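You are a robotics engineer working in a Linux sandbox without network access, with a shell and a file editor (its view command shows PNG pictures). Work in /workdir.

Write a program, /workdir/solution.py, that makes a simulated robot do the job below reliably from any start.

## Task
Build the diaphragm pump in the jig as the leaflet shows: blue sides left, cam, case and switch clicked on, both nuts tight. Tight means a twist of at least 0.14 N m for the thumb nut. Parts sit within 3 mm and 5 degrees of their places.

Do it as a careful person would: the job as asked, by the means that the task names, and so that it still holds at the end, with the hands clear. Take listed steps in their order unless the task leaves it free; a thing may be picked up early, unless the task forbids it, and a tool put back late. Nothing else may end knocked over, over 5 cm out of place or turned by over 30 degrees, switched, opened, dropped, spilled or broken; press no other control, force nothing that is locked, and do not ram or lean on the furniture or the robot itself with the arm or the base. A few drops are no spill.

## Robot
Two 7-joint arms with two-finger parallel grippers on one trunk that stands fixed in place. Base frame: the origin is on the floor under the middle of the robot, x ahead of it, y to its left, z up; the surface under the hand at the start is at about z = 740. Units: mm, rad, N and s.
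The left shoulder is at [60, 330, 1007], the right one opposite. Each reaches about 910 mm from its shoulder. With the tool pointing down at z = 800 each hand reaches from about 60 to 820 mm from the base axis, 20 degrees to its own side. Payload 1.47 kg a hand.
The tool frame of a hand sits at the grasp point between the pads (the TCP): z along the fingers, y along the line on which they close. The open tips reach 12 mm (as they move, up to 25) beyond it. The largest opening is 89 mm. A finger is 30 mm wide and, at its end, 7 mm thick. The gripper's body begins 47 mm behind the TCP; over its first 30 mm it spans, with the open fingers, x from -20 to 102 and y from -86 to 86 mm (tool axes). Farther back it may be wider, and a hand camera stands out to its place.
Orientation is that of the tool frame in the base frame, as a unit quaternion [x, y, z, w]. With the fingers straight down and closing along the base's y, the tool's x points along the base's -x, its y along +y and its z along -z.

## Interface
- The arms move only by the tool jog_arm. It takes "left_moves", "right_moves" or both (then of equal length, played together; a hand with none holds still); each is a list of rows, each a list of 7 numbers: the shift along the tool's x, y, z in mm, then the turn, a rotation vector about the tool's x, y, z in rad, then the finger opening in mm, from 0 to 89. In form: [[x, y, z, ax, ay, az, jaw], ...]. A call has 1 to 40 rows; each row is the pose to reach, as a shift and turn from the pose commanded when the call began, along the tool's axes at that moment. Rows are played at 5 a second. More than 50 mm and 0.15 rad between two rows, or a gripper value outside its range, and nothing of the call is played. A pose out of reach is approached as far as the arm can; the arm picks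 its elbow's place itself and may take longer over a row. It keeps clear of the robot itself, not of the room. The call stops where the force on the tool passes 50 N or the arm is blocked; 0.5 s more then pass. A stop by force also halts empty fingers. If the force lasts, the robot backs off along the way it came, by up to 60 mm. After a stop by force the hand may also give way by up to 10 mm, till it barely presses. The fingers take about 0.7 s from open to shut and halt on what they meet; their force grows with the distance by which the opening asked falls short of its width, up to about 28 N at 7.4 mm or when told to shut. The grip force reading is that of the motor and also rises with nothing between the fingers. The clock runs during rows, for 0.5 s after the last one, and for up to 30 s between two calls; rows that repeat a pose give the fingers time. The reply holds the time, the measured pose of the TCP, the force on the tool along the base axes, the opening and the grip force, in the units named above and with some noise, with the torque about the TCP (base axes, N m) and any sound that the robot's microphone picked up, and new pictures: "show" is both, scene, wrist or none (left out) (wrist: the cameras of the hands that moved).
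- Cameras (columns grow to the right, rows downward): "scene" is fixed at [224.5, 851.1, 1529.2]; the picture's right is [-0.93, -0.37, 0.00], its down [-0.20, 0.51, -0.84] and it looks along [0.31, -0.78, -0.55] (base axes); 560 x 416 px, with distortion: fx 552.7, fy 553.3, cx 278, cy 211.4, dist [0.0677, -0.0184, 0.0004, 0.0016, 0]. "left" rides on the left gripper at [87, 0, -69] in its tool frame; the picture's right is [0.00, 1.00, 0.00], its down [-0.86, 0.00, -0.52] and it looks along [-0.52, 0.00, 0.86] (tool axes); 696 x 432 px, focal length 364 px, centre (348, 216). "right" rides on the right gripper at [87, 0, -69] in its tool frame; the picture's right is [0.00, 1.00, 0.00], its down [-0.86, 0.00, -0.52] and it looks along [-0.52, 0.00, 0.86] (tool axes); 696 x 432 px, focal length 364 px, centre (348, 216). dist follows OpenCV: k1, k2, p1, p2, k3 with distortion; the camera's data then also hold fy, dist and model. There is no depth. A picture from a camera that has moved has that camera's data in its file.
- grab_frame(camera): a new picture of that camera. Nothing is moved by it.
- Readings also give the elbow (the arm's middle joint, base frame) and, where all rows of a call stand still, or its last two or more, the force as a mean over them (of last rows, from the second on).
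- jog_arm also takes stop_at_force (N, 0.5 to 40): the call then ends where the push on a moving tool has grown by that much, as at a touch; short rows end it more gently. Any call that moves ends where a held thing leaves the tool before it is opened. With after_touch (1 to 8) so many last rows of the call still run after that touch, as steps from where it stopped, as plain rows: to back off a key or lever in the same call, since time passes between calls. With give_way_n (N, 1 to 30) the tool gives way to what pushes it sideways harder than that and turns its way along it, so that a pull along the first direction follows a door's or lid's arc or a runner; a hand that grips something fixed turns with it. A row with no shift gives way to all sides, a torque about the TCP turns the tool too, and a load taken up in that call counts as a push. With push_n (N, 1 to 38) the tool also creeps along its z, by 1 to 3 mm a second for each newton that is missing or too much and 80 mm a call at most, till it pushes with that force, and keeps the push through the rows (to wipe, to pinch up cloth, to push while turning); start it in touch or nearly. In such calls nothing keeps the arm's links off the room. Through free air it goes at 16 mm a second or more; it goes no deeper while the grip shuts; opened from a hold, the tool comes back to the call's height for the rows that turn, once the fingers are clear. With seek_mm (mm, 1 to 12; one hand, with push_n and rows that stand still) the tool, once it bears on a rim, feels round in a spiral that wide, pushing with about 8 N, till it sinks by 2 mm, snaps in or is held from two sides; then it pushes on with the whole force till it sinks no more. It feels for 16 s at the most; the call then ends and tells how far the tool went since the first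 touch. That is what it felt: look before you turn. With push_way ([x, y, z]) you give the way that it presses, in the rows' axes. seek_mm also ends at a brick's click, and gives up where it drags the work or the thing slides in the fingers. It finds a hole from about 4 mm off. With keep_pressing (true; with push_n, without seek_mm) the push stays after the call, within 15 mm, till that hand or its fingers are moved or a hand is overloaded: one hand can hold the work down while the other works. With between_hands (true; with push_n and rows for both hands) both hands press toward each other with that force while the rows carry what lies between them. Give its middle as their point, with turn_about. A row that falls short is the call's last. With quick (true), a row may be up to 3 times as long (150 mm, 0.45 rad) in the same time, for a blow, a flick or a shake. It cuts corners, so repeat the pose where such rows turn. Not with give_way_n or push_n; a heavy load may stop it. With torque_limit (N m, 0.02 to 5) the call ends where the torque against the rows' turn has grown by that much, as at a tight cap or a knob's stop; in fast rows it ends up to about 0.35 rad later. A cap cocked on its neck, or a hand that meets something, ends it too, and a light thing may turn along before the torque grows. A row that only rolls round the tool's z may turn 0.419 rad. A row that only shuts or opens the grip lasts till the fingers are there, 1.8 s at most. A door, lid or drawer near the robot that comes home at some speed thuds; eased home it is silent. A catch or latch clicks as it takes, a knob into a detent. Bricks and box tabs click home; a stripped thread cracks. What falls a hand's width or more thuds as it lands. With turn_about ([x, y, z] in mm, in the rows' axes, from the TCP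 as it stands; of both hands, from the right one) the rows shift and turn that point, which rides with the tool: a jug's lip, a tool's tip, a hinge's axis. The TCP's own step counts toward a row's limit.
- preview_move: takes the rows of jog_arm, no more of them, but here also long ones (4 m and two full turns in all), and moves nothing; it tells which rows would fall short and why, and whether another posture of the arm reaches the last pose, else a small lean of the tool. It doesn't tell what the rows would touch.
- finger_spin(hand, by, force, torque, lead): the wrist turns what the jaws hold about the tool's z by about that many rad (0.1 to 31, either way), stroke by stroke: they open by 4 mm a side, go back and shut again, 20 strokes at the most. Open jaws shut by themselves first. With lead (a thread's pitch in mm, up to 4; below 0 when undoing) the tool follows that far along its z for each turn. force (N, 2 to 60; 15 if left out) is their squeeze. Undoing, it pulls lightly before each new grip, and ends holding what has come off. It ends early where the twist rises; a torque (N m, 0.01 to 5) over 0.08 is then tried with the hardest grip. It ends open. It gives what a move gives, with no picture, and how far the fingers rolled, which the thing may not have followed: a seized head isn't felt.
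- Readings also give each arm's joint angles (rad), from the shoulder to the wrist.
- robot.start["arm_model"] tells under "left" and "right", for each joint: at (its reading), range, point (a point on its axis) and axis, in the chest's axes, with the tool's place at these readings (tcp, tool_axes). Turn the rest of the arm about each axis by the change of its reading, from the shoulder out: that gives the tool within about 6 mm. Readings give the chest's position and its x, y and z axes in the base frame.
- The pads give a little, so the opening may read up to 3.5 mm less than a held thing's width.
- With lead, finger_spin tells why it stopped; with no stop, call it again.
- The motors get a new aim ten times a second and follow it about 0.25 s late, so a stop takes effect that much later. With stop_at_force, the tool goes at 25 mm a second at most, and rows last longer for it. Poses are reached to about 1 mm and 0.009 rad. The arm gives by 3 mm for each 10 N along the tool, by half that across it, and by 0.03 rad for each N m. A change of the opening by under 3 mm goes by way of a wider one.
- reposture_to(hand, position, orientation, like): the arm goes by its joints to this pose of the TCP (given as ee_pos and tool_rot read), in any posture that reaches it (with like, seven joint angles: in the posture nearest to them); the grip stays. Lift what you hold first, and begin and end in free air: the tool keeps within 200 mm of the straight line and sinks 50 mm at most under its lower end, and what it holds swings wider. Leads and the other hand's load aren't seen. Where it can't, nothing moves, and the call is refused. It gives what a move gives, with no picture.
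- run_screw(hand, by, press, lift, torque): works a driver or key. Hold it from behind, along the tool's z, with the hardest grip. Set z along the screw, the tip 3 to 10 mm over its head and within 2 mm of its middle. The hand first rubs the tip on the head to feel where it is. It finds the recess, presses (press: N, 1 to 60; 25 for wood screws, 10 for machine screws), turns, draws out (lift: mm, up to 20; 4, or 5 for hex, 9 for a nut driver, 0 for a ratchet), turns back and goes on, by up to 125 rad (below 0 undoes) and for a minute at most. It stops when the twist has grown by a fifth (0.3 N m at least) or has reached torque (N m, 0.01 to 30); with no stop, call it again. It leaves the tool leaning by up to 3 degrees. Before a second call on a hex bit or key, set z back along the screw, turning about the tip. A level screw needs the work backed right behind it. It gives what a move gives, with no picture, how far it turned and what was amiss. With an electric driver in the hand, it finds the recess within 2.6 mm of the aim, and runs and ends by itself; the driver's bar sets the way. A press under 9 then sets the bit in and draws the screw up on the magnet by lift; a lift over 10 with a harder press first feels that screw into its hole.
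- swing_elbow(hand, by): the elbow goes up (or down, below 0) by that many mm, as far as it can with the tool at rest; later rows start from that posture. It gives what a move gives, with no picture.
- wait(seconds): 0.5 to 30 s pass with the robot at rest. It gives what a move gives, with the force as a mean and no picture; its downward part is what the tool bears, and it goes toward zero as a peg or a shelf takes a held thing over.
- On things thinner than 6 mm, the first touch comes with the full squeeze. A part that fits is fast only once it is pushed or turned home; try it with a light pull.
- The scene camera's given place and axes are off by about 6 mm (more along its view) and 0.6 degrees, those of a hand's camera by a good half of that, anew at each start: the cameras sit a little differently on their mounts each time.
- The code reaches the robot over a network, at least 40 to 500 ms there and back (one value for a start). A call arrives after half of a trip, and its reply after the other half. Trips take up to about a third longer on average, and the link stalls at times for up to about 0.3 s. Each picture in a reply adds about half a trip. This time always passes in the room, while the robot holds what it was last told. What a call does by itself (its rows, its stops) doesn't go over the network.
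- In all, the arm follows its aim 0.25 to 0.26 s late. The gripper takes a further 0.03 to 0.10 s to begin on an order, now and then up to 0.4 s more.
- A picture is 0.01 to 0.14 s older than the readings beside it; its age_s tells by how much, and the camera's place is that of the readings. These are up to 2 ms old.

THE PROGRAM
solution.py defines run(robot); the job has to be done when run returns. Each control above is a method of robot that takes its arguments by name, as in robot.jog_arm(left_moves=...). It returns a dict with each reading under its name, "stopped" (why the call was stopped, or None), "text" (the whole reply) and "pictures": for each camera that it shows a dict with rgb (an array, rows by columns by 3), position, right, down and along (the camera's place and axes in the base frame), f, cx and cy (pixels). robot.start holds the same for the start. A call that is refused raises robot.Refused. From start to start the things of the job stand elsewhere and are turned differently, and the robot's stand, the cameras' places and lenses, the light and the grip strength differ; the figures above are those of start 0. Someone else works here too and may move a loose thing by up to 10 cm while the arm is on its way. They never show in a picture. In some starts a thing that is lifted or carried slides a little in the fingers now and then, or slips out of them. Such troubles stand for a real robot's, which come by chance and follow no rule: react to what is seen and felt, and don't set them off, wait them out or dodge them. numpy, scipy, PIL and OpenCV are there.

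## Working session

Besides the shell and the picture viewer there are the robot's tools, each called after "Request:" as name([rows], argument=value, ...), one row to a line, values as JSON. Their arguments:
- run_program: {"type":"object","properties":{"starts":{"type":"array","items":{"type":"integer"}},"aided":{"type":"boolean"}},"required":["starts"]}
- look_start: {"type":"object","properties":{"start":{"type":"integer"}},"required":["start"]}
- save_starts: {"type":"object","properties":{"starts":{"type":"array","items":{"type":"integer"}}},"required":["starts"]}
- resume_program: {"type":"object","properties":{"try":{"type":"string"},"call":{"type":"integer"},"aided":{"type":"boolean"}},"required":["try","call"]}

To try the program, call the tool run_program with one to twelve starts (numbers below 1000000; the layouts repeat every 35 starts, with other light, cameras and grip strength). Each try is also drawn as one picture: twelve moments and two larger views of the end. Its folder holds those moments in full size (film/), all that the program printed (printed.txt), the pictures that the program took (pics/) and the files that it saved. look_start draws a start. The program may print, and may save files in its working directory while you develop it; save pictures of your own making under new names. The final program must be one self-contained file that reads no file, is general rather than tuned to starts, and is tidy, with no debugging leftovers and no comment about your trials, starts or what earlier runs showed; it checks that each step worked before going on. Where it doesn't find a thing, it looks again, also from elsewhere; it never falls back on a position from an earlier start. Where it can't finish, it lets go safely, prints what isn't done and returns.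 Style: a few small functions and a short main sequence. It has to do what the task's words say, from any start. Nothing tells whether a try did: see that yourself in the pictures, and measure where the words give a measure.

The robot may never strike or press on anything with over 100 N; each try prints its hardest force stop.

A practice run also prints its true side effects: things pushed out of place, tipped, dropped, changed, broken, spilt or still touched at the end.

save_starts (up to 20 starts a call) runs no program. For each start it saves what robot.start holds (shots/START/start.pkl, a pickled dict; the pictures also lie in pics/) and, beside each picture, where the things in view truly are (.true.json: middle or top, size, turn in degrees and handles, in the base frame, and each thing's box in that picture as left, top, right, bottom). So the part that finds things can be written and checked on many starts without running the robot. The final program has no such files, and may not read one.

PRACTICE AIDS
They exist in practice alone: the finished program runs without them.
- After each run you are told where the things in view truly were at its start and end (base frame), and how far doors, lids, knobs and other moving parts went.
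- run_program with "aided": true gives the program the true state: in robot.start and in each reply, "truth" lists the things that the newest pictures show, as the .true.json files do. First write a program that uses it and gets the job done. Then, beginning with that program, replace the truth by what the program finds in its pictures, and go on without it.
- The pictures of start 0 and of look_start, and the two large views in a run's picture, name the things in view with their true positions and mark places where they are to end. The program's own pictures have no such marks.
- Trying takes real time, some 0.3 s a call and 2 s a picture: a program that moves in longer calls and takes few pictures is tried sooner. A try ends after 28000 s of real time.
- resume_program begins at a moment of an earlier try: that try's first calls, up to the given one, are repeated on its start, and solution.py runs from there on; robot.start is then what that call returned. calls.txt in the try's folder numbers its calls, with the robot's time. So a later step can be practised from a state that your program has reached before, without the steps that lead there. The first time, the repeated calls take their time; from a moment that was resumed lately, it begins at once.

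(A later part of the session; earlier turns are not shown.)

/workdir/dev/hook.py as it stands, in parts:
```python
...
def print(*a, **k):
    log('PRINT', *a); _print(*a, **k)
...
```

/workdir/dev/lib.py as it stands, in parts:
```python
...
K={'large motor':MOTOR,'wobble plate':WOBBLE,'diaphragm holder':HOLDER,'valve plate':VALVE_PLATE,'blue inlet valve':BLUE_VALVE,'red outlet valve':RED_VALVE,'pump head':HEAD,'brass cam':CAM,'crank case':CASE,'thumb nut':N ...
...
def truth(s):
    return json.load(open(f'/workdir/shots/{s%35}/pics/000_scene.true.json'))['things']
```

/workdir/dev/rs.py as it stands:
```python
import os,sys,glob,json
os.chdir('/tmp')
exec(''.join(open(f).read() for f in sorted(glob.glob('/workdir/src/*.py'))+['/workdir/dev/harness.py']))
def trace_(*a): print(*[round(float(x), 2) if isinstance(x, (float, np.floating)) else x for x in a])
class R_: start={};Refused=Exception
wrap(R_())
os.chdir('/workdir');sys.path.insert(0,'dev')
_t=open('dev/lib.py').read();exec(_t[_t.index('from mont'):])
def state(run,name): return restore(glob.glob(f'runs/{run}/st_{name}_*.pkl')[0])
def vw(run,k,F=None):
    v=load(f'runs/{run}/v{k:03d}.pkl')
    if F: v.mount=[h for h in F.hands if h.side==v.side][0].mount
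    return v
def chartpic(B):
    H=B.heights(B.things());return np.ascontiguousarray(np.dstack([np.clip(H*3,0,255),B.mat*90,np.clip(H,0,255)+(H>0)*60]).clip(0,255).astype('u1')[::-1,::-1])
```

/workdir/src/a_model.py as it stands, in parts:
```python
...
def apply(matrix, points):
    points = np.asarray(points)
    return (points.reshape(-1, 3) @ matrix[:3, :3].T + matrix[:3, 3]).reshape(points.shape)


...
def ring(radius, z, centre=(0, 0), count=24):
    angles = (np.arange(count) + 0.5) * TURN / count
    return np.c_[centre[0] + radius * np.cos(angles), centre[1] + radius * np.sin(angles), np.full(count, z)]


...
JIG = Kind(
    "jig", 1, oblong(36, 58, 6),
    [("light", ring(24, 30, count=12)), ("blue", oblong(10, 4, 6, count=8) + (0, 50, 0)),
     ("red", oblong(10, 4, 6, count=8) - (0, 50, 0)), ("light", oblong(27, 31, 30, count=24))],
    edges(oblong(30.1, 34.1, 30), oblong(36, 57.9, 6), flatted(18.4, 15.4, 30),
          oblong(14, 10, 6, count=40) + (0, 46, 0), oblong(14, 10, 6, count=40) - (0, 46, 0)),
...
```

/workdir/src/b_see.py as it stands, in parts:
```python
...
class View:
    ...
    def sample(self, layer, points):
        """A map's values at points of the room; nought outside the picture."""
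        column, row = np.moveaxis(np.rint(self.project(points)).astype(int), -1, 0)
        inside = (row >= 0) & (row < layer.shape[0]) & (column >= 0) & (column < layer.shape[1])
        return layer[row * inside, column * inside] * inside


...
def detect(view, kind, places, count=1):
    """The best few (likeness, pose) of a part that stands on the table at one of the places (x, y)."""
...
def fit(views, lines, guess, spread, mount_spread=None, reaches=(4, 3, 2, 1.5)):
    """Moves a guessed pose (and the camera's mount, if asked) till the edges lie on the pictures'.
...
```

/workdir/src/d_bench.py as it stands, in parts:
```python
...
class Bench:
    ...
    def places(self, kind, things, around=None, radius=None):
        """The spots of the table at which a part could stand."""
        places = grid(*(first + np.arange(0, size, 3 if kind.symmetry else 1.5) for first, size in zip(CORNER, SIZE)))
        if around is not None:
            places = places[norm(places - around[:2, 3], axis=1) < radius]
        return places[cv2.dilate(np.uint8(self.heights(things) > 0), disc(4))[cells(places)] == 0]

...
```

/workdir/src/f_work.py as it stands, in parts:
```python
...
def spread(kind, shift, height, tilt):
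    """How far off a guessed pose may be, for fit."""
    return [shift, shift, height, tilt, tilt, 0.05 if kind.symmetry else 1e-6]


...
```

View /workdir/view/a.png

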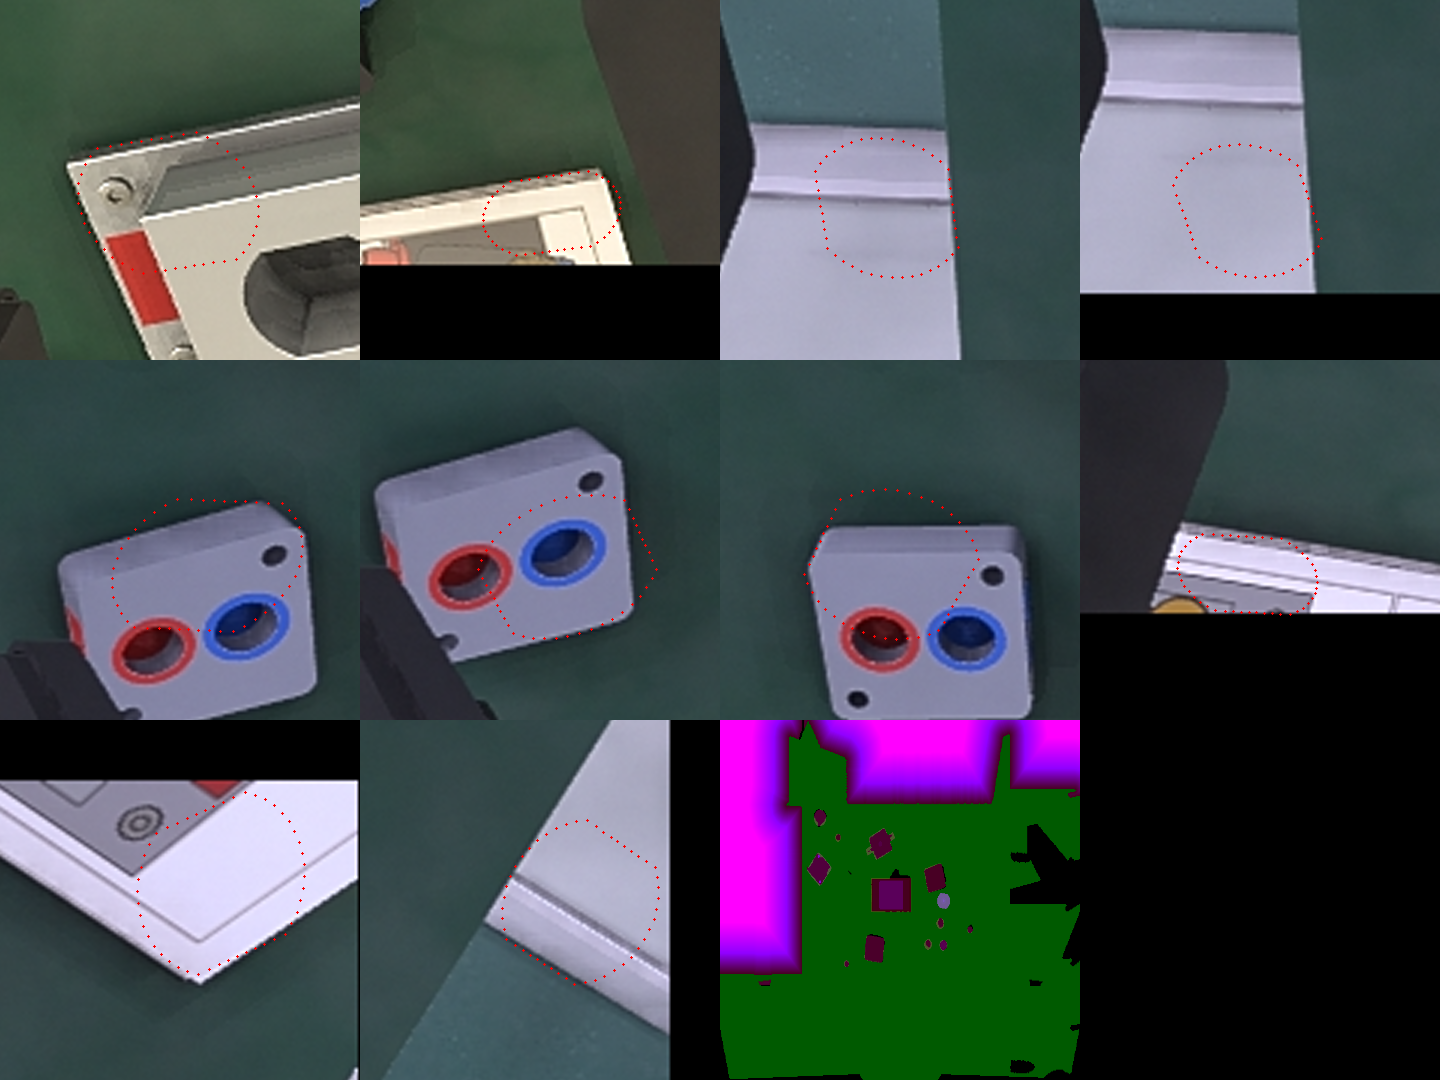

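```bash
cd /workdir; export OMP_NUM_THREADS=1 OPENBLAS_NUM_THREADS=1; cat > /tmp/z.py <<'E'
exec(open('/workdir/dev/rs.py').read())
import collections
good=collections.defaultdict(list);bad=collections.defaultdict(list)
for s in (0,3,13,17,20,27):
    run=f'024_start{s}';F=state(run,'step0');B=F.bench
    V=[vw(run,k,F) for k in range(1,13)]
    T=[t for t in truth(s) if t['name'] in K]
    for n,k in K.items():
        pl=B.places(k,[(JIG,B.jig)])
        for v in V:
            for sc,P in detect(v,k,pl,2):
                if sc<.3: continue
                Q,_,met=fit([v],k.edges,P,spread(k,1.5,.1,.001),reaches=(3,2,1.5))
                e=min(norm(P[:2,3]-t['centre'][:2]) for t in T if t['name']==n)
                veto=max(u.sample(u.colours['mat'],apply(P,ring(.6*k.radius,k.height))).mean() for u in V)
                (good if e<5 else bad)[n].append((sc,met,veto,e,min(norm(Q[:2,3]-t['centre'][:2]) for t in T if t['name']==n)))
for n in K:
    g=np.array(good[n]);print(n,len(g),'score',np.percentile(g[:,0],[0,20,50]),'met',np.percentile(g[:,1],[0,20,50]),'veto',np.percentile(g[:,2],[50,80,100]),'err',g[:,3].max().round(1),g[:,4].max().round(1))
    b=np.array(sorted(bad[n],key=lambda x:-x[0]*x[1])[:5]);print('    bad',len(bad[n]),b[:,:3].round(2).tolist() if len(b) else '')
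E
python /tmp/z.py
```

```text
large motor 14 score [0.37 0.89 0.93] met [0.32 0.46 0.56] veto [0.02 0.06 0.08] err 2.2 1.6
    bad 54 [[0.46, 0.55, 0.08], [0.44, 0.28, 0.05], [0.41, 0.29, 0.98], [0.42, 0.28, 0.99], [0.5, 0.22, 0.41]]
wobble plate 16 score [0.46 0.55 0.68] met [0.52 0.71 0.77] veto [0.   0.01 0.01] err 1.2 1.8
    bad 1 [[0.31, 0.08, 0.83]]
diaphragm holder 17 score [0.33 0.48 0.96] met [0.51 0.59 0.72] veto [0.03 0.03 0.05] err 2.3 1.2
    bad 1 [[0.35, 0.37, 0.03]]
valve plate 14 score [0.34 0.41 0.88] met [0.58 0.65 0.79] veto [0.03 0.04 0.05] err 2.2 1.5
    bad 0 
blue inlet valve 19 score [0.33 0.72 0.99] met [0.5  0.71 0.81] veto [0. 0. 0.] err 1.8 1.5
    bad 13 [[0.68, 0.46, 0.0], [0.63, 0.46, 0.01], [0.73, 0.38, 0.0], [0.7, 0.38, 0.0], [0.78, 0.33, 0.0]]
red outlet valve 25 score [0.44 0.72 0.98] met [0.21 0.61 0.75] veto [0.   0.   0.12] err 2.4 2.8
    bad 20 [[0.85, 0.62, 0.0], [0.79, 0.54, 0.0], [0.55, 0.42, 0.0], [0.72, 0.29, 0.0], [0.41, 0.46, 0.0]]
pump head 14 score [0.39 0.62 0.9 ] met [0.52 0.64 0.75] veto [0.09 0.11 0.17] err 2.5 1.7
    bad 0 
brass cam 25 score [0.31 0.95 1.  ] met [0.23 0.73 0.77] veto [0.   0.   0.42] err 4.4 5.6
    bad 75 [[0.56, 0.44, 0.66], [0.51, 0.46, 0.62], [0.58, 0.4, 0.58], [0.56, 0.4, 0.62], [0.6, 0.38, 0.89]]
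crank case 9 score [0.69 0.73 0.83] met [0.59 0.68 0.73] veto [0.03 0.04 0.05] err 1.8 1.0
    bad 0 
thumb nut 48 score [0.64 1.   1.  ] met [0.54 0.65 0.71] veto [0. 0. 0.] err 2.5 2.3
    bad 37 [[0.8, 0.34, 0.65], [0.45, 0.54, 0.49], [0.82, 0.27, 0.45], [0.69, 0.29, 0.59], [0.66, 0.29, 0.33]]
pressure switch 19 score [0.67 0.91 0.93] met [0.67 0.82 0.88] veto [0.12 0.15 0.17] err 2.2 2.2
    bad 1 [[0.5, 0.29, 0.62]]
```

```bash
cd /workdir && ls && wc -l src/* dev/* && cat src/a_model.py
```

```text
__pycache__
dev
pics
runs
shots
solution.py
src
start0
view
  253 src/a_model.py
  172 src/b_see.py
  165 src/c_hand.py
  121 src/d_bench.py
   66 src/e_plan.py
  239 src/f_work.py
    2 dev/b.sh
   42 dev/base.py
   37 dev/c1.py
   63 dev/cal7.pkl
   58 dev/edge.py
   74 dev/harness.py
    0 dev/he0_left.pkl
    0 dev/he0_right.pkl
   19 dev/hook.py
   18 dev/j1.py
   41 dev/j2.py
    2 dev/lg.sh
   18 dev/lib.py
   10 dev/logv.py
   12 dev/mont.py
    3 dev/mv.py
   15 dev/rs.py
    3 dev/sm.sh
   26 dev/t1.py
   15 dev/t2.py
    8 dev/t3.py
    4 dev/t4.py
   22 dev/t5.py
   11 dev/t6.py
   14 dev/t7.py
   27 dev/t8.py
   17 dev/t9.py
   13 dev/v1.py
   11 dev/v2.py
   24 dev/v3.py
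   20 dev/v4.py
   14 dev/v5.py
   13 dev/v6.py
    8 dev/vc.py
   20 dev/x0.py
   13 dev/x1.py
   67 dev/xlib.py
 1780 total
"""Builds the diaphragm pump in its jig, as the leaflet shows. Units: mm, rad, N.

A pose is a 4 x 4 matrix. A part's frame sits in the middle of its underside; in the built
pump all frames are parallel to the jig's, whose y axis points to the blue side.
"""
from dataclasses import dataclass, field
from functools import cache
from itertools import chain, product

import cv2
import numpy as np
from numpy.linalg import inv, norm
from scipy.optimize import least_squares
from scipy.spatial.transform import Rotation

TABLE = 740.0
TURN = 2 * np.pi
QUARTER = TURN / 4
FLIP = np.diag([-1.0, 1.0, -1.0, 1.0])          # turns an upright frame into a tool that points down


class Trouble(Exception):
    """A step did not work out."""


# ---------------------------------------------------------------- geometry

def pose(x=0.0, y=0.0, z=0.0, yaw=0.0):
    return twist([x, y, z, 0, 0, yaw])


def twist(step):
    """The pose given by a shift and a rotation vector."""
    matrix = np.eye(4)
    matrix[:3, :3] = cv2.Rodrigues(np.array(step[3:], float))[0]
    matrix[:3, 3] = step[:3]
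    return matrix


def untwist(matrix):
    return np.r_[matrix[:3, 3], Rotation.from_matrix(matrix[:3, :3]).as_rotvec()]


def apply(matrix, points):
    points = np.asarray(points)
    return (points.reshape(-1, 3) @ matrix[:3, :3].T + matrix[:3, 3]).reshape(points.shape)


def yaw_of(matrix):
    return np.arctan2(-matrix[0, 1], matrix[1, 1])


def tilt_of(matrix):
    return np.arccos(min(1.0, abs(matrix[2, 2])))


def apart(one, other):
    """The level distance between two poses."""
    return norm(one[:2, 3] - other[:2, 3])


def raised(matrix, by):
    return pose(z=by) @ matrix


def grid(*axes):
    return np.stack(np.meshgrid(*axes, indexing="ij"), -1).reshape(-1, len(axes))


def ring(radius, z, centre=(0, 0), count=24):
    angles = (np.arange(count) + 0.5) * TURN / count
    return np.c_[centre[0] + radius * np.cos(angles), centre[1] + radius * np.sin(angles), np.full(count, z)]


def oblong(half_x, half_y, z, corner=0.5, count=64):
    """The outline of a rectangle with round corners."""
    rays = ring(1, 0, count=count)[:, :2]
    half = np.array([half_x, half_y])
    points = rays / np.abs(rays / half).max(1, keepdims=True)
    core = np.clip(points, corner - half, half - corner)
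    return np.c_[core + corner * (points - core) / norm(points - core, axis=1, keepdims=True), np.full(count, z)]


def flatted(radius, half, z, count=48):
    """The outline of a disc with two flats that face along x."""
    points = ring(radius, z, count=count)
    points[:, :2] *= np.minimum(1, half / np.abs(points[:, :1]))
    return points


def edges(*loops):
    """Pairs of a point and the direction of the outline there, without the sharp corners."""
    pairs = []
    for loop in loops:
        ahead, behind = np.roll(loop, -1, 0) - loop, loop - np.roll(loop, 1, 0)
        ahead, behind = (v / norm(v, axis=1, keepdims=True) for v in (ahead, behind))
        pairs.append(np.stack([loop, ahead + behind], 1)[(ahead * behind).sum(1) > 0.84])
    return np.concatenate(pairs)


def tip_reach(opening):
    """How far the finger tips stand beyond the TCP."""
    return np.sqrt(55 ** 2 - (opening / 2 - 9) ** 2) - 29.7


def spots(z, *places):
    return np.array([(x, y, z) for x, y in places], float)


# ---------------------------------------------------------------- the parts

STUDS = ((-19, 19), (19, -19))
BLUE_POCKET, RED_POCKET = (0, 11), (0, -11)
FREE_CORNERS = ((19, 19), (-19, -19))


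@dataclass(frozen=True)
class Grip:
    """A way to hold a part: the fingers close along its y axis turned by the angle."""
    angle: float
    width: float
    low: float                      # height of the finger tips over the part's underside
    aside: float = 0.0              # shift of the fingers along their own breadth

    def tool(self, lean=0.0):
        """The tool's pose in the part's frame; a lean tips it over the fingers' lower corner."""
        corner = -15 * np.sign(lean)
        tipped = twist([corner + np.clip(30 * lean, -10, 10), 0, 0, 0, -lean, 0]) @ pose(-corner, 0, tip_reach(self.width))
        return pose(yaw=self.angle) @ pose(self.aside, 0, self.low) @ tipped @ FLIP


def both_ways(angles, width, low, aside=0.0):
    """Each grip with the camera on the one side and on the other."""
    return [Grip(angle + flip, width, low, aside * np.cos(flip)) for angle in angles for flip in (0, np.pi)]


@dataclass(eq=False)
class Kind:
    """What one sort of part looks like, and how it can be carried."""
    name: str
    symmetry: int                   # turns that look alike; 0 for a round part
    outline: np.ndarray             # the rim of its main top face
    marks: list                     # (colour, points); the first set looks alike at any turn
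    edges: np.ndarray               # sharp lines, for the exact pose
    grips: list = field(default_factory=list)
    extras: list = field(default_factory=list)      # rims of what stands out from the body

    @property
    def height(self):
        return self.outline[0, 2]

    @property
    def rims(self):
        return [self.outline, *self.extras]

    @property
    def radius(self):
        return norm(np.concatenate(self.rims)[:, :2], axis=1).max()

    @property
    def turns(self):
        count = self.symmetry or 32
        return [pose(yaw=TURN * k / count) for k in range(count)]


def plate(name, symmetry, height, marks, lines=(), grips=both_ways((0, QUARTER), 52, 3), extras=()):
    outline = oblong(26, 26, height, 5)
    holes = [ring(2.9, height, stud, 14) for stud in STUDS]
    return Kind(name, symmetry, outline, marks, edges(outline, *holes, *lines), grips, list(extras))


def valve(name, colour):
    marks = [("dark", ring(1.8, 16, count=4)), (colour, ring(5.7, 14.5, count=12))]
    return Kind(name, 0, ring(7, 16), marks, edges(ring(4, 16)), [Grip(0, 14, 4)])


def brass(name, radius, height, bore):
    marks = [("brass", ring(bore + 2, height, count=8)), ("brass", ring(radius - 2, height, count=12))]
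    lines = edges(ring(radius, height, count=32), ring(bore, height, count=16))
    return Kind(name, 0, ring(radius, height), marks, lines, [Grip(0, round(2 * radius), 2.5)])


JIG = Kind(
    "jig", 1, oblong(36, 58, 6),
    [("light", ring(24, 30, count=12)), ("blue", oblong(10, 4, 6, count=8) + (0, 50, 0)),
     ("red", oblong(10, 4, 6, count=8) - (0, 50, 0)), ("light", oblong(27, 31, 30, count=24))],
    edges(oblong(30.1, 34.1, 30), oblong(36, 57.9, 6), flatted(18.4, 15.4, 30),
          oblong(14, 10, 6, count=40) + (0, 46, 0), oblong(14, 10, 6, count=40) - (0, 46, 0)),
    extras=[oblong(30, 34, 30), oblong(31, 52, 10)])
MOTOR = Kind(
    "motor", 2, flatted(18, 15, 50),
    [("light", ring(10, 50, count=8)), ("light", flatted(16, 13, 50, 24))],
    edges(flatted(18, 14.9, 49.3), ring(6.5, 53)),
    both_ways([QUARTER], 30, 30) + both_ways([0], 36, 30), [ring(6.5, 53), ring(2, 64)])
CAM = brass("cam", 8, 11, 1.9)
CASE = Kind(
    "crank case", 2, oblong(26, 26, 20.3, 5),
    [("dark", ring(22, 20, count=12)),
     *(("light", np.array([(*stud, z) for z in (32, 42, 52, 62)])) for stud in STUDS),
     ("dark", oblong(24, 24, 20, 5, 24))],
    edges(oblong(26, 26, 20.3, 5), ring(19.8, 20.3, count=32)),
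    both_ways((0, QUARTER), 52, 9), [ring(2.5, 71, stud) for stud in STUDS])
WOBBLE = Kind(
    "wobble plate", 0, ring(17, 17),
    [("orange", ring(4, 17, count=6)), ("orange", ring(15, 17, count=16))],
    edges(ring(17, 16, count=48)), [Grip(0, 34, 7)])
HOLDER = plate(
    "diaphragm holder", 2, 14,
    [("dark", ring(17.5, 14, count=12)), ("light", oblong(23.5, 23.5, 14, 2, 24)),
     ("light", spots(14, *FREE_CORNERS))], [ring(20.2, 14, count=40)])
VALVE_PLATE = plate(
    "valve plate", 1, 12,
    [("light", ring(23.5, 12, count=12)), ("blue", ring(8.6, 12, BLUE_POCKET, 8)),
     ("red", ring(8.6, 12, RED_POCKET, 8)), ("light", oblong(23.5, 23.5, 12, 2, 24))],
    [ring(10, 12, pocket) for pocket in (BLUE_POCKET, RED_POCKET)])
BLUE_VALVE = valve("blue inlet valve", "blue")
RED_VALVE = valve("red outlet valve", "red")
HEAD = plate(
    "pump head", 1, 16,
    [("dark", ring(14, 16, count=12)), ("blue", spots(11, (0, 36), (0, 39), (0, 41))),
     ("red", spots(11, (0, -36), (0, -39), (0, -41))), ("dark", oblong(24, 24, 16, 5, 24))],
    grips=both_ways([QUARTER], 52, 3) + both_ways((0, np.pi), 52, 3, 25), extras=[oblong(7, 43, 15), ring(5, 23)])
NUT = brass("thumb nut", 10.8, 14, 2.7)
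SWITCH = Kind(
    "pressure switch", 0, ring(11, 22),
    [("light", ring(1.5, 26.5, count=4)), ("green", ring(6.5, 26, count=12))],
    edges(ring(3.5, 26.6)), [Grip(0, 22, 6)], [ring(7, 27)])


@dataclass(eq=False)
class Step:
    """One picture of the leaflet: a part, its seat in the jig's frame and the grips that fit there."""
    kind: Kind
    seat: np.ndarray
    entry: float                    # how far over its seat the part first meets the pump
    grips: list
    clicks: bool = False


ANY_ANGLE = np.arange(4) * QUARTER / 2
STEPS = [
    Step(MOTOR, pose(z=6), 24, MOTOR.grips[:2]),
    Step(CAM, pose(z=59), 11, both_ways(ANY_ANGLE, 16, 2.5), clicks=True),
    Step(CASE, pose(z=50), 20, CASE.grips, clicks=True),
    Step(WOBBLE, pose(z=64), 7, both_ways([-QUARTER / 2], 34, 9.5)),
    Step(HOLDER, pose(z=70), 51, HOLDER.grips),
    Step(VALVE_PLATE, pose(z=84), 37, VALVE_PLATE.grips),
    Step(BLUE_VALVE, pose(*BLUE_POCKET, 90), 6, both_ways([0.7], 14, 8.8, 11)),
    Step(RED_VALVE, pose(*RED_POCKET, 90), 6, both_ways([0.7], 14, 8.8, -11)),
    Step(HEAD, pose(z=96), 25, HEAD.grips[:2]),
    *(Step(NUT, pose(*stud, 112), 9, both_ways(ANY_ANGLE, 22, 7)) for stud in STUDS),
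    Step(SWITCH, pose(z=112), 7, both_ways([-QUARTER / 2], 22, 6), clicks=True),
]
```

```bash
cd /workdir && cat src/b_see.py src/c_hand.py
```

```text
# ---------------------------------------------------------------- seeing

# Each colour as (brightness, red over green, blue over green), in logs, against the green mat.
COLOURS = {
    "mat": [(0, 0, 0), (-0.6, 0.02, 0.02), (0.35, 0.08, 0.05)],
    "light": [(0.65, 0.31, 0.17), (1.0, 0.31, 0.15)],
    "dark": [(-0.15, 0.32, 0.17), (-0.7, 0.3, 0.17)],
    "red": [(0, 1.1, 0.07), (0.4, 0.85, 0.15)],
    "blue": [(0.1, -0.1, 0.65), (0.5, 0.05, 0.5)],
    "orange": [(0.55, 0.74, -0.45)],
    "brass": [(0.2, 0.55, -0.7), (0.7, 0.45, -0.3)],
    "green": [(0.35, -0.18, -0.22)],
}


def colour_shares(rgb):
    """For each colour, a map of how surely each pixel has it."""
    logs = np.log(cv2.GaussianBlur(rgb.astype(np.float32), (0, 0), 0.6) + 8)
    tone = np.dstack([logs.mean(2), logs[..., 0] - logs[..., 1], logs[..., 2] - logs[..., 1]])
    greenish = (tone[..., 1] < -0.15) & (tone[..., 2] < 0.08)
    if greenish.any():
        tone -= np.median(tone[greenish], axis=0)
    gaps = np.array([np.min([((tone - np.float32(sample)) ** 2) @ np.float32([0.12, 1, 1]) for sample in samples], 0)
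                     for samples in COLOURS.values()])
    shares = np.exp((gaps.min(0) - gaps) / 0.02)
    return dict(zip(COLOURS, shares / shares.sum(0)))


class View:
    """A hand camera's picture, with the pose that the tool had."""

    def __init__(self, picture, tool, mount, opening):
        self.rgb = picture["rgb"].astype(np.float32)
        self.focal, self.centre = picture["f"], np.array([picture["cx"], picture["cy"]]) - 0.5
        self.tool, self.mount = tool, mount
        self.clear = np.ones(self.rgb.shape[:2], np.uint8)
        self.colours = colour_shares(self.rgb)
        for side in (-1, 1):
            for outer, short in ((9, -0.5), (30, 38)):
                corners = grid((-16, 16), side * (opening / 2 + np.array([-1, outer])), (-60, tip_reach(opening) - short))
                self.hide(apply(tool, corners))

    @property
    def eye(self):
        return (self.tool @ self.mount)[:3, 3]

    def project(self, points, mount=None):
        seen = apply(inv(self.tool @ (self.mount if mount is None else mount)), points)
        return seen[..., :2] / np.maximum(seen[..., 2:], 1) * self.focal + self.centre

    def hide(self, points):
        """Leaves out the part of the picture that a thing covers."""
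        cv2.fillConvexPoly(self.clear, cv2.convexHull(np.int32(self.project(points))), 0)
        for share in self.colours.values():
            share *= self.clear

    def sample(self, layer, points):
        """A map's values at points of the room; nought outside the picture."""
        column, row = np.moveaxis(np.rint(self.project(points)).astype(int), -1, 0)
        inside = (row >= 0) & (row < layer.shape[0]) & (column >= 0) & (column < layer.shape[1])
        return layer[row * inside, column * inside] * inside


def laid_out(points, places):
    """The points of a part for each of many places (x, y, yaw)."""
    cos, sin = np.cos(places[:, 2:]), np.sin(places[:, 2:])
    x, y = points[:, 0], points[:, 1]
    return np.stack([places[:, :1] + cos * x - sin * y, places[:, 1:2] + sin * x + cos * y,
                     np.broadcast_to(points[:, 2] + TABLE, (len(places), len(points)))], -1)


def likeness(view, kind, places):
    """How well the colours fit the part at each place, from 0 to 1."""
    score = np.ones(len(places))
    for colour, points in kind.marks:
        live = score > 0.06
        score[live] *= view.sample(view.colours[colour], laid_out(points, places[live])).mean(1)
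    live = score > 0.06
    rim = kind.outline[::2] * (1, 1, 0)
    around = laid_out(rim * (1 + 2.5 / norm(rim, axis=1, keepdims=True)), places[live])
    outward = around[..., :2] - places[live, None, :2]
    around[..., 2] += kind.height * ((outward * (view.eye[:2] - around[..., :2])).sum(-1) < 0)
    score[live] *= view.sample(view.clear - view.colours[kind.marks[-1][0]], around).mean(1) ** 2
    return score * live


def detect(view, kind, places, count=1):
    """The best few (likeness, pose) of a part that stands on the table at one of the places (x, y)."""
    places = np.c_[places, np.zeros(len(places))]
    colour, points = kind.marks[0]
    for probes, least in ((points[:1], 0.05), (points[::3], 0.2), (points, 0.45)):
        places = places[view.sample(view.colours[colour], laid_out(probes, places)).mean(1) > least]
    beyond = ring(kind.radius + 6, kind.height, count=12)
    places = places[view.sample(view.colours[colour], laid_out(beyond, places)).mean(1) < 0.55]
    yaws = np.arange(0, TURN / kind.symmetry, 0.1) if kind.symmetry else [0.0]
    scores = np.array([likeness(view, kind, places + (0, 0, yaw)) for yaw in yaws])
    places[:, 2], scores = np.take(yaws, scores.argmax(0)), scores.max(0)
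    shifts = np.linspace(-2, 2, 7)
    fine = grid(shifts, shifts, np.linspace(-0.1, 0.1, 9) if kind.symmetry else [0])
    found = []
    while len(found) < count and scores.any():
        best = places[scores.argmax()]
        near = likeness(view, kind, best + fine)
        x, y, yaw = np.average(best + fine, 0, (near / near.max()) ** 20)
        found.append((near.max(), pose(x, y, TABLE, yaw)))
        scores[norm(places[:, :2] - best[:2], axis=1) < kind.radius] = 0
    return found


def trace(view, mount, lines, reach):
    """Looks across each expected edge for the real one: its pixels, normals and whether it showed."""
    pixels = view.project(lines[:, 0], mount)
    along = view.project(lines[:, 0] + 0.01 * lines[:, 1], mount) - pixels
    along /= norm(along, axis=1, keepdims=True) + 1e-12
    across = along[:, ::-1] * (1, -1)
    steps = np.arange(-reach - 1, reach + 1.01, 0.25)
    cuts = [np.float32(pixels[:, None] + across[:, None] * steps[:, None] + along[:, None] * by) for by in (-1, 0, 1)]
    profile = np.mean([cv2.remap(view.rgb, cut, None, cv2.INTER_CUBIC) for cut in cuts], 0)
    slope, steps = norm(profile[:, 6:] - profile[:, :-6], axis=2), steps[3:-3]
    peak = (slope * np.exp(-0.5 * (steps / reach) ** 2))[:, 1:-1].argmax(1) + 1
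    before, top, after = (slope[np.arange(len(peak)), peak + by] for by in (-1, 0, 1))
    offset = steps[peak] + 0.25 * np.clip(0.5 * (after - before) / np.maximum(2 * top - before - after, 1e-6), -1, 1)
    clear = cv2.remap(view.clear, cuts[1], None, cv2.INTER_NEAREST).all(1)
    showed = (top > 4 + 0.08 * profile.mean((1, 2))) & (top >= np.maximum(before, after))
    return pixels + across * offset[:, None], across, clear & showed, clear


def fit(views, lines, guess, spread, mount_spread=None, reaches=(4, 3, 2, 1.5)):
    """Moves a guessed pose (and the camera's mount, if asked) till the edges lie on the pictures'.

    The spreads tell how far off each of the six coordinates may be. Returns the pose, the mount
    and the share of the unhidden edges that were met.
    """
    scale = np.r_[spread, () if mount_spread is None else mount_spread]

    def state(values):
        moved = values * scale
        part = guess @ twist(moved[:6])
        mount = views[0].mount if mount_spread is None else views[0].mount @ twist(moved[6:])
        return part, mount

    def misses(values):
        part, mount = state(values)
        points = apply(part, lines[:, 0])
        return np.concatenate([((view.project(points, mount) - pixels) * across).sum(1)[showed]
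                               for view, (pixels, across, showed, _) in zip(views, traces)])

    def softened(values):
        miss = misses(values)
        return np.r_[np.sign(miss) * soft * np.sqrt(np.log1p((miss / soft) ** 2)), 0.5 * values]

    values = np.zeros(len(scale))
    for reach in reaches:
        part, mount = state(values)
        placed = np.stack([apply(part, lines[:, 0]), lines[:, 1] @ part[:3, :3].T], 1)
        traces, soft = [trace(view, mount, placed, reach) for view in views], reach / 4
        values = least_squares(softened, values, max_nfev=12).x
    met = (np.abs(misses(values)) < 0.8).sum() / max(8, sum(clear.sum() for *_, clear in traces))
    return (*state(values), met)


def slide(before, after, outline):
    """By how many rows a held part has moved between two pictures, and how alike it looks there."""
    mask = np.zeros_like(before.clear)
    cv2.fillConvexPoly(mask, cv2.convexHull(np.int32(before.project(outline))), 1)
    rows, columns = np.nonzero((cv2.dilate(mask, np.ones((5, 5))) & before.clear)[:-25])
    first, second = (np.tanh(norm(cv2.Sobel(np.log(cv2.GaussianBlur(view.rgb, (0, 0), 0.8) + 20), -1, 0, 1), axis=2) / 0.8)
                     for view in (before, after))
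    scores = [np.corrcoef(first[rows, columns], second[rows + by, columns])[0, 1] for by in range(-25, 26)]
    return np.argmax(scores) - 25, max(scores)


# ---------------------------------------------------------------- the hands

WRIST_BACK, WRIST_ASIDE, ARM_REACH = 246.8, 76.0, 645.0
ROLL_RANGE = (0.1, TURN - 1.2)                  # the wrist's free turn, from the arm's heading
ELBOW_OUT = [-1.2, 0.8, 1.5, 2.1, -0.8, 1.1, -2.4]


class Hand:
    """One arm with its gripper and camera."""

    def __init__(self, robot, side):
        self.robot, self.side, self.sign = robot, side, 1 if side == "left" else -1
        start = robot.start
        self.shoulder = np.add(start["chest position"], start["arm_model"][side]["point"][0])
        self.heard = []
        self.note(start)
        self.aim, self.opening = self.tool, 89.0
        self.given_mount = inv(self.tool) @ self.camera_of(start["pictures"][side])
        self.mount = self.given_mount

    @staticmethod
    def camera_of(picture):
        camera = pose(*picture["position"])
        camera[:3, :3] = Rotation.from_matrix(np.c_[picture["right"], picture["down"], picture["along"]]).as_matrix()
        return camera

    def note(self, reply):
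        self.reply, self.width = reply, reply[self.side + "_width"]
        self.tool = pose(*reply[self.side + "_ee_pos"])
        self.tool[:3, :3] = Rotation.from_quat(reply[self.side + "_tool_rot"]).as_matrix()
        self.heard += [word for word in ("snap", "pop") if word in str(reply.get("heard"))]

    def heading(self, place):
        return np.arctan2(place[1] - self.shoulder[1], place[0] - self.shoulder[0])

    def roll(self, tool):
        """The wrist's turn for a tool pose; 0 has the camera on the shoulder's side."""
        return (self.sign * (yaw_of(tool) - self.heading(tool[:2, 3])) + 0.6) % TURN - 0.6

    def upright(self, place, roll):
        return pose(*place, self.heading(place) + self.sign * roll) @ FLIP

    def leaned(self, tool, lean, pivot=None):
        """The pose with the fingers leaning away from the shoulder."""
        heading, pivot = self.heading(tool[:2, 3]), tool[:3, 3] if pivot is None else pivot
        return twist([*pivot, lean * np.sin(heading), -lean * np.cos(heading), 0]) @ pose(*-pivot) @ tool

    def slack(self, tool):
        """How much of the arm's length is left over at a pose."""
        to_wrist = apply(inv(tool), self.shoulder) + (0, 0, WRIST_BACK)
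        return ARM_REACH - np.hypot(to_wrist[2], norm(to_wrist[:2]) - WRIST_ASIDE)

    def strain(self, tool):
        """How awkward a pose is for the arm; infinite if it can't be taken."""
        roll, slack, camera_height = self.roll(tool), self.slack(tool), apply(tool, (104, 0, -47))[2]
        if not ROLL_RANGE[0] < roll < ROLL_RANGE[1] or slack < 4 or camera_height < TABLE + 15:
            return np.inf
        return 0.2 * abs(roll - 1.5) + 20 / slack + 5 * tilt_of(tool)

    def within_reach(self, tool):
        """The pose, leaned as little as the arm's length allows."""
        for lean in np.arange(0, 0.8, 0.01):
            if self.slack(self.leaned(tool, lean)) > 3:
                break
        return self.leaned(tool, lean)

    def play(self, poses, opening=None, **options):
        """Moves through the poses, a row each; tells why it stopped, or None."""
        self.opening = self.opening if opening is None else float(np.clip(opening, 0, 89))
        for first in range(0, len(poses), 40):
            part = poses[first:first + 40]
            rows = [[*untwist(inv(self.aim) @ goal).tolist(), self.opening] for goal in part]
            self.note(self.robot.jog_arm(**{self.side + "_moves": rows}, **options))
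            error = untwist(inv(part[-1]) @ self.tool)
            lost = self.reply["stopped"] or "push_n" in options or norm(error[:3]) > 4 or norm(error[3:]) > 0.03
            self.aim = self.tool if lost else part[-1] @ twist(0.3 * error)
            if self.reply["stopped"]:
                break
        return self.reply["stopped"]

    def line(self, goal, step=25.0):
        """Poses on the straight way from here to the goal."""
        change = untwist(inv(self.aim) @ goal)
        count = int(max(norm(change[:3]) / step, norm(change[3:]) / 0.1)) + 1
        return [self.aim @ twist(change * (k + 1) / count) for k in range(count)]

    def way(self, goal, height):
        """Poses that rise to the height, cross over with the wrist in its range, and sink to the goal."""
        ends = [self.aim, goal]
        places, rolls = np.array([end[:3, 3] for end in ends]), [self.roll(end) for end in ends]
        tilts = np.array([untwist(end @ inv(self.upright(place, roll)))[3:] for end, place, roll in zip(ends, places, rolls)])
        height = max(height, *places[:, 2])
        poses = []
        for (z0, z1), (s0, s1) in (((places[0, 2], height), (0, 0)), ((height, height), (0, 1)), ((height, places[1, 2]), (1, 1))):
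            rows = max(abs(z1 - z0), (s1 - s0) * max(apart(*ends), 300 * abs(rolls[1] - rolls[0]), 400 * norm(tilts[1] - tilts[0]))) / 28
            for share in (1 - np.cos(np.linspace(0, np.pi, int(rows + 1.9))[1:])) / 2:
                s = s0 + share * (s1 - s0)
                place = np.r_[(places[0] + s * (places[1] - places[0]))[:2], z0 + share * (z1 - z0)]
                tool = self.upright(place, rolls[0] + s * (rolls[1] - rolls[0]))
                tool[:3, :3] = twist([0, 0, 0, *(tilts[0] + s * (tilts[1] - tilts[0]))])[:3, :3] @ tool[:3, :3]
                poses.append(self.within_reach(tool))
        return poses + [goal]

    def travel(self, goal, height=0.0, opening=None):
        poses = self.way(goal, height)
        steps = []
        for before, after in zip([self.aim] + poses, poses):
            change = untwist(inv(before) @ after)
            count = int(max(norm(change[:3]) / 48, norm(change[3:]) / 0.14)) + 1
            steps += [before @ twist(change * (k + 1) / count) for k in range(count)]
        if self.play(steps + [goal], opening):
            raise Trouble(f"the {self.side} hand was stopped on its way")
        self.settle(goal, 3)

    def settle(self, goal, within=0.5):
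        """Corrects what is left between the tool and the goal."""
        for _ in range(4):
            error = untwist(inv(goal) @ self.tool)
            if norm(error[:3]) < within and norm(error[3:]) < 0.02 * within:
                return
            self.aim = self.tool
            self.play(self.line(goal, 10) + [goal])
        if norm(error[:3]) > 5 or norm(error[3:]) > 0.06:
            raise Trouble(f"the {self.side} hand did not get where it was going")

    def lower(self, goal, force):
        """Goes to the goal slowly; tells whether it met something on the way."""
        return bool(self.play(self.line(goal, 4) + [goal], stop_at_force=force))

    def rise(self, by):
        self.play(self.line(self.within_reach(raised(self.aim, by)), 12))

    def set_opening(self, opening):
        self.play([self.aim] * 4, opening)

    def holds(self, width):
        return abs(self.width - width) < 3.5 and self.reply[self.side + "_grasp_force"] > 10

    def look(self):
        self.note(self.robot.wait(seconds=0.5))
        picture = self.robot.grab_frame(camera=self.side)["pictures"][self.side]
        tool = self.tool.copy()
        tool[:3, :3] = (self.camera_of(picture) @ inv(self.given_mount))[:3, :3]
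        return View(picture, tool, self.mount, self.width)

    def facing(self, target, distance, roll, lean=0.0):
        """The pose from which the camera looks at the target."""
        for extra in np.arange(0, 0.8, 0.02):
            tool = self.leaned(self.upright(target, roll), lean + extra)
            tool[:3, 3] += target - apply(tool @ self.mount, (0, 0, distance))
            if self.slack(tool) > 3:
                break
        return tool

    @property
    def rest(self):
        return pose(380, 390 * self.sign, 960, self.sign * 0.5) @ FLIP

    def unfold(self):
        """Goes to the resting place with the elbow out, from where the whole table is reached."""
        self.note(self.robot.reposture_to(hand=self.side, position=self.rest[:3, 3].tolist(), like=ELBOW_OUT,
                                          orientation=Rotation.from_matrix(self.rest[:3, :3]).as_quat().tolist()))
        self.aim = self.tool
```

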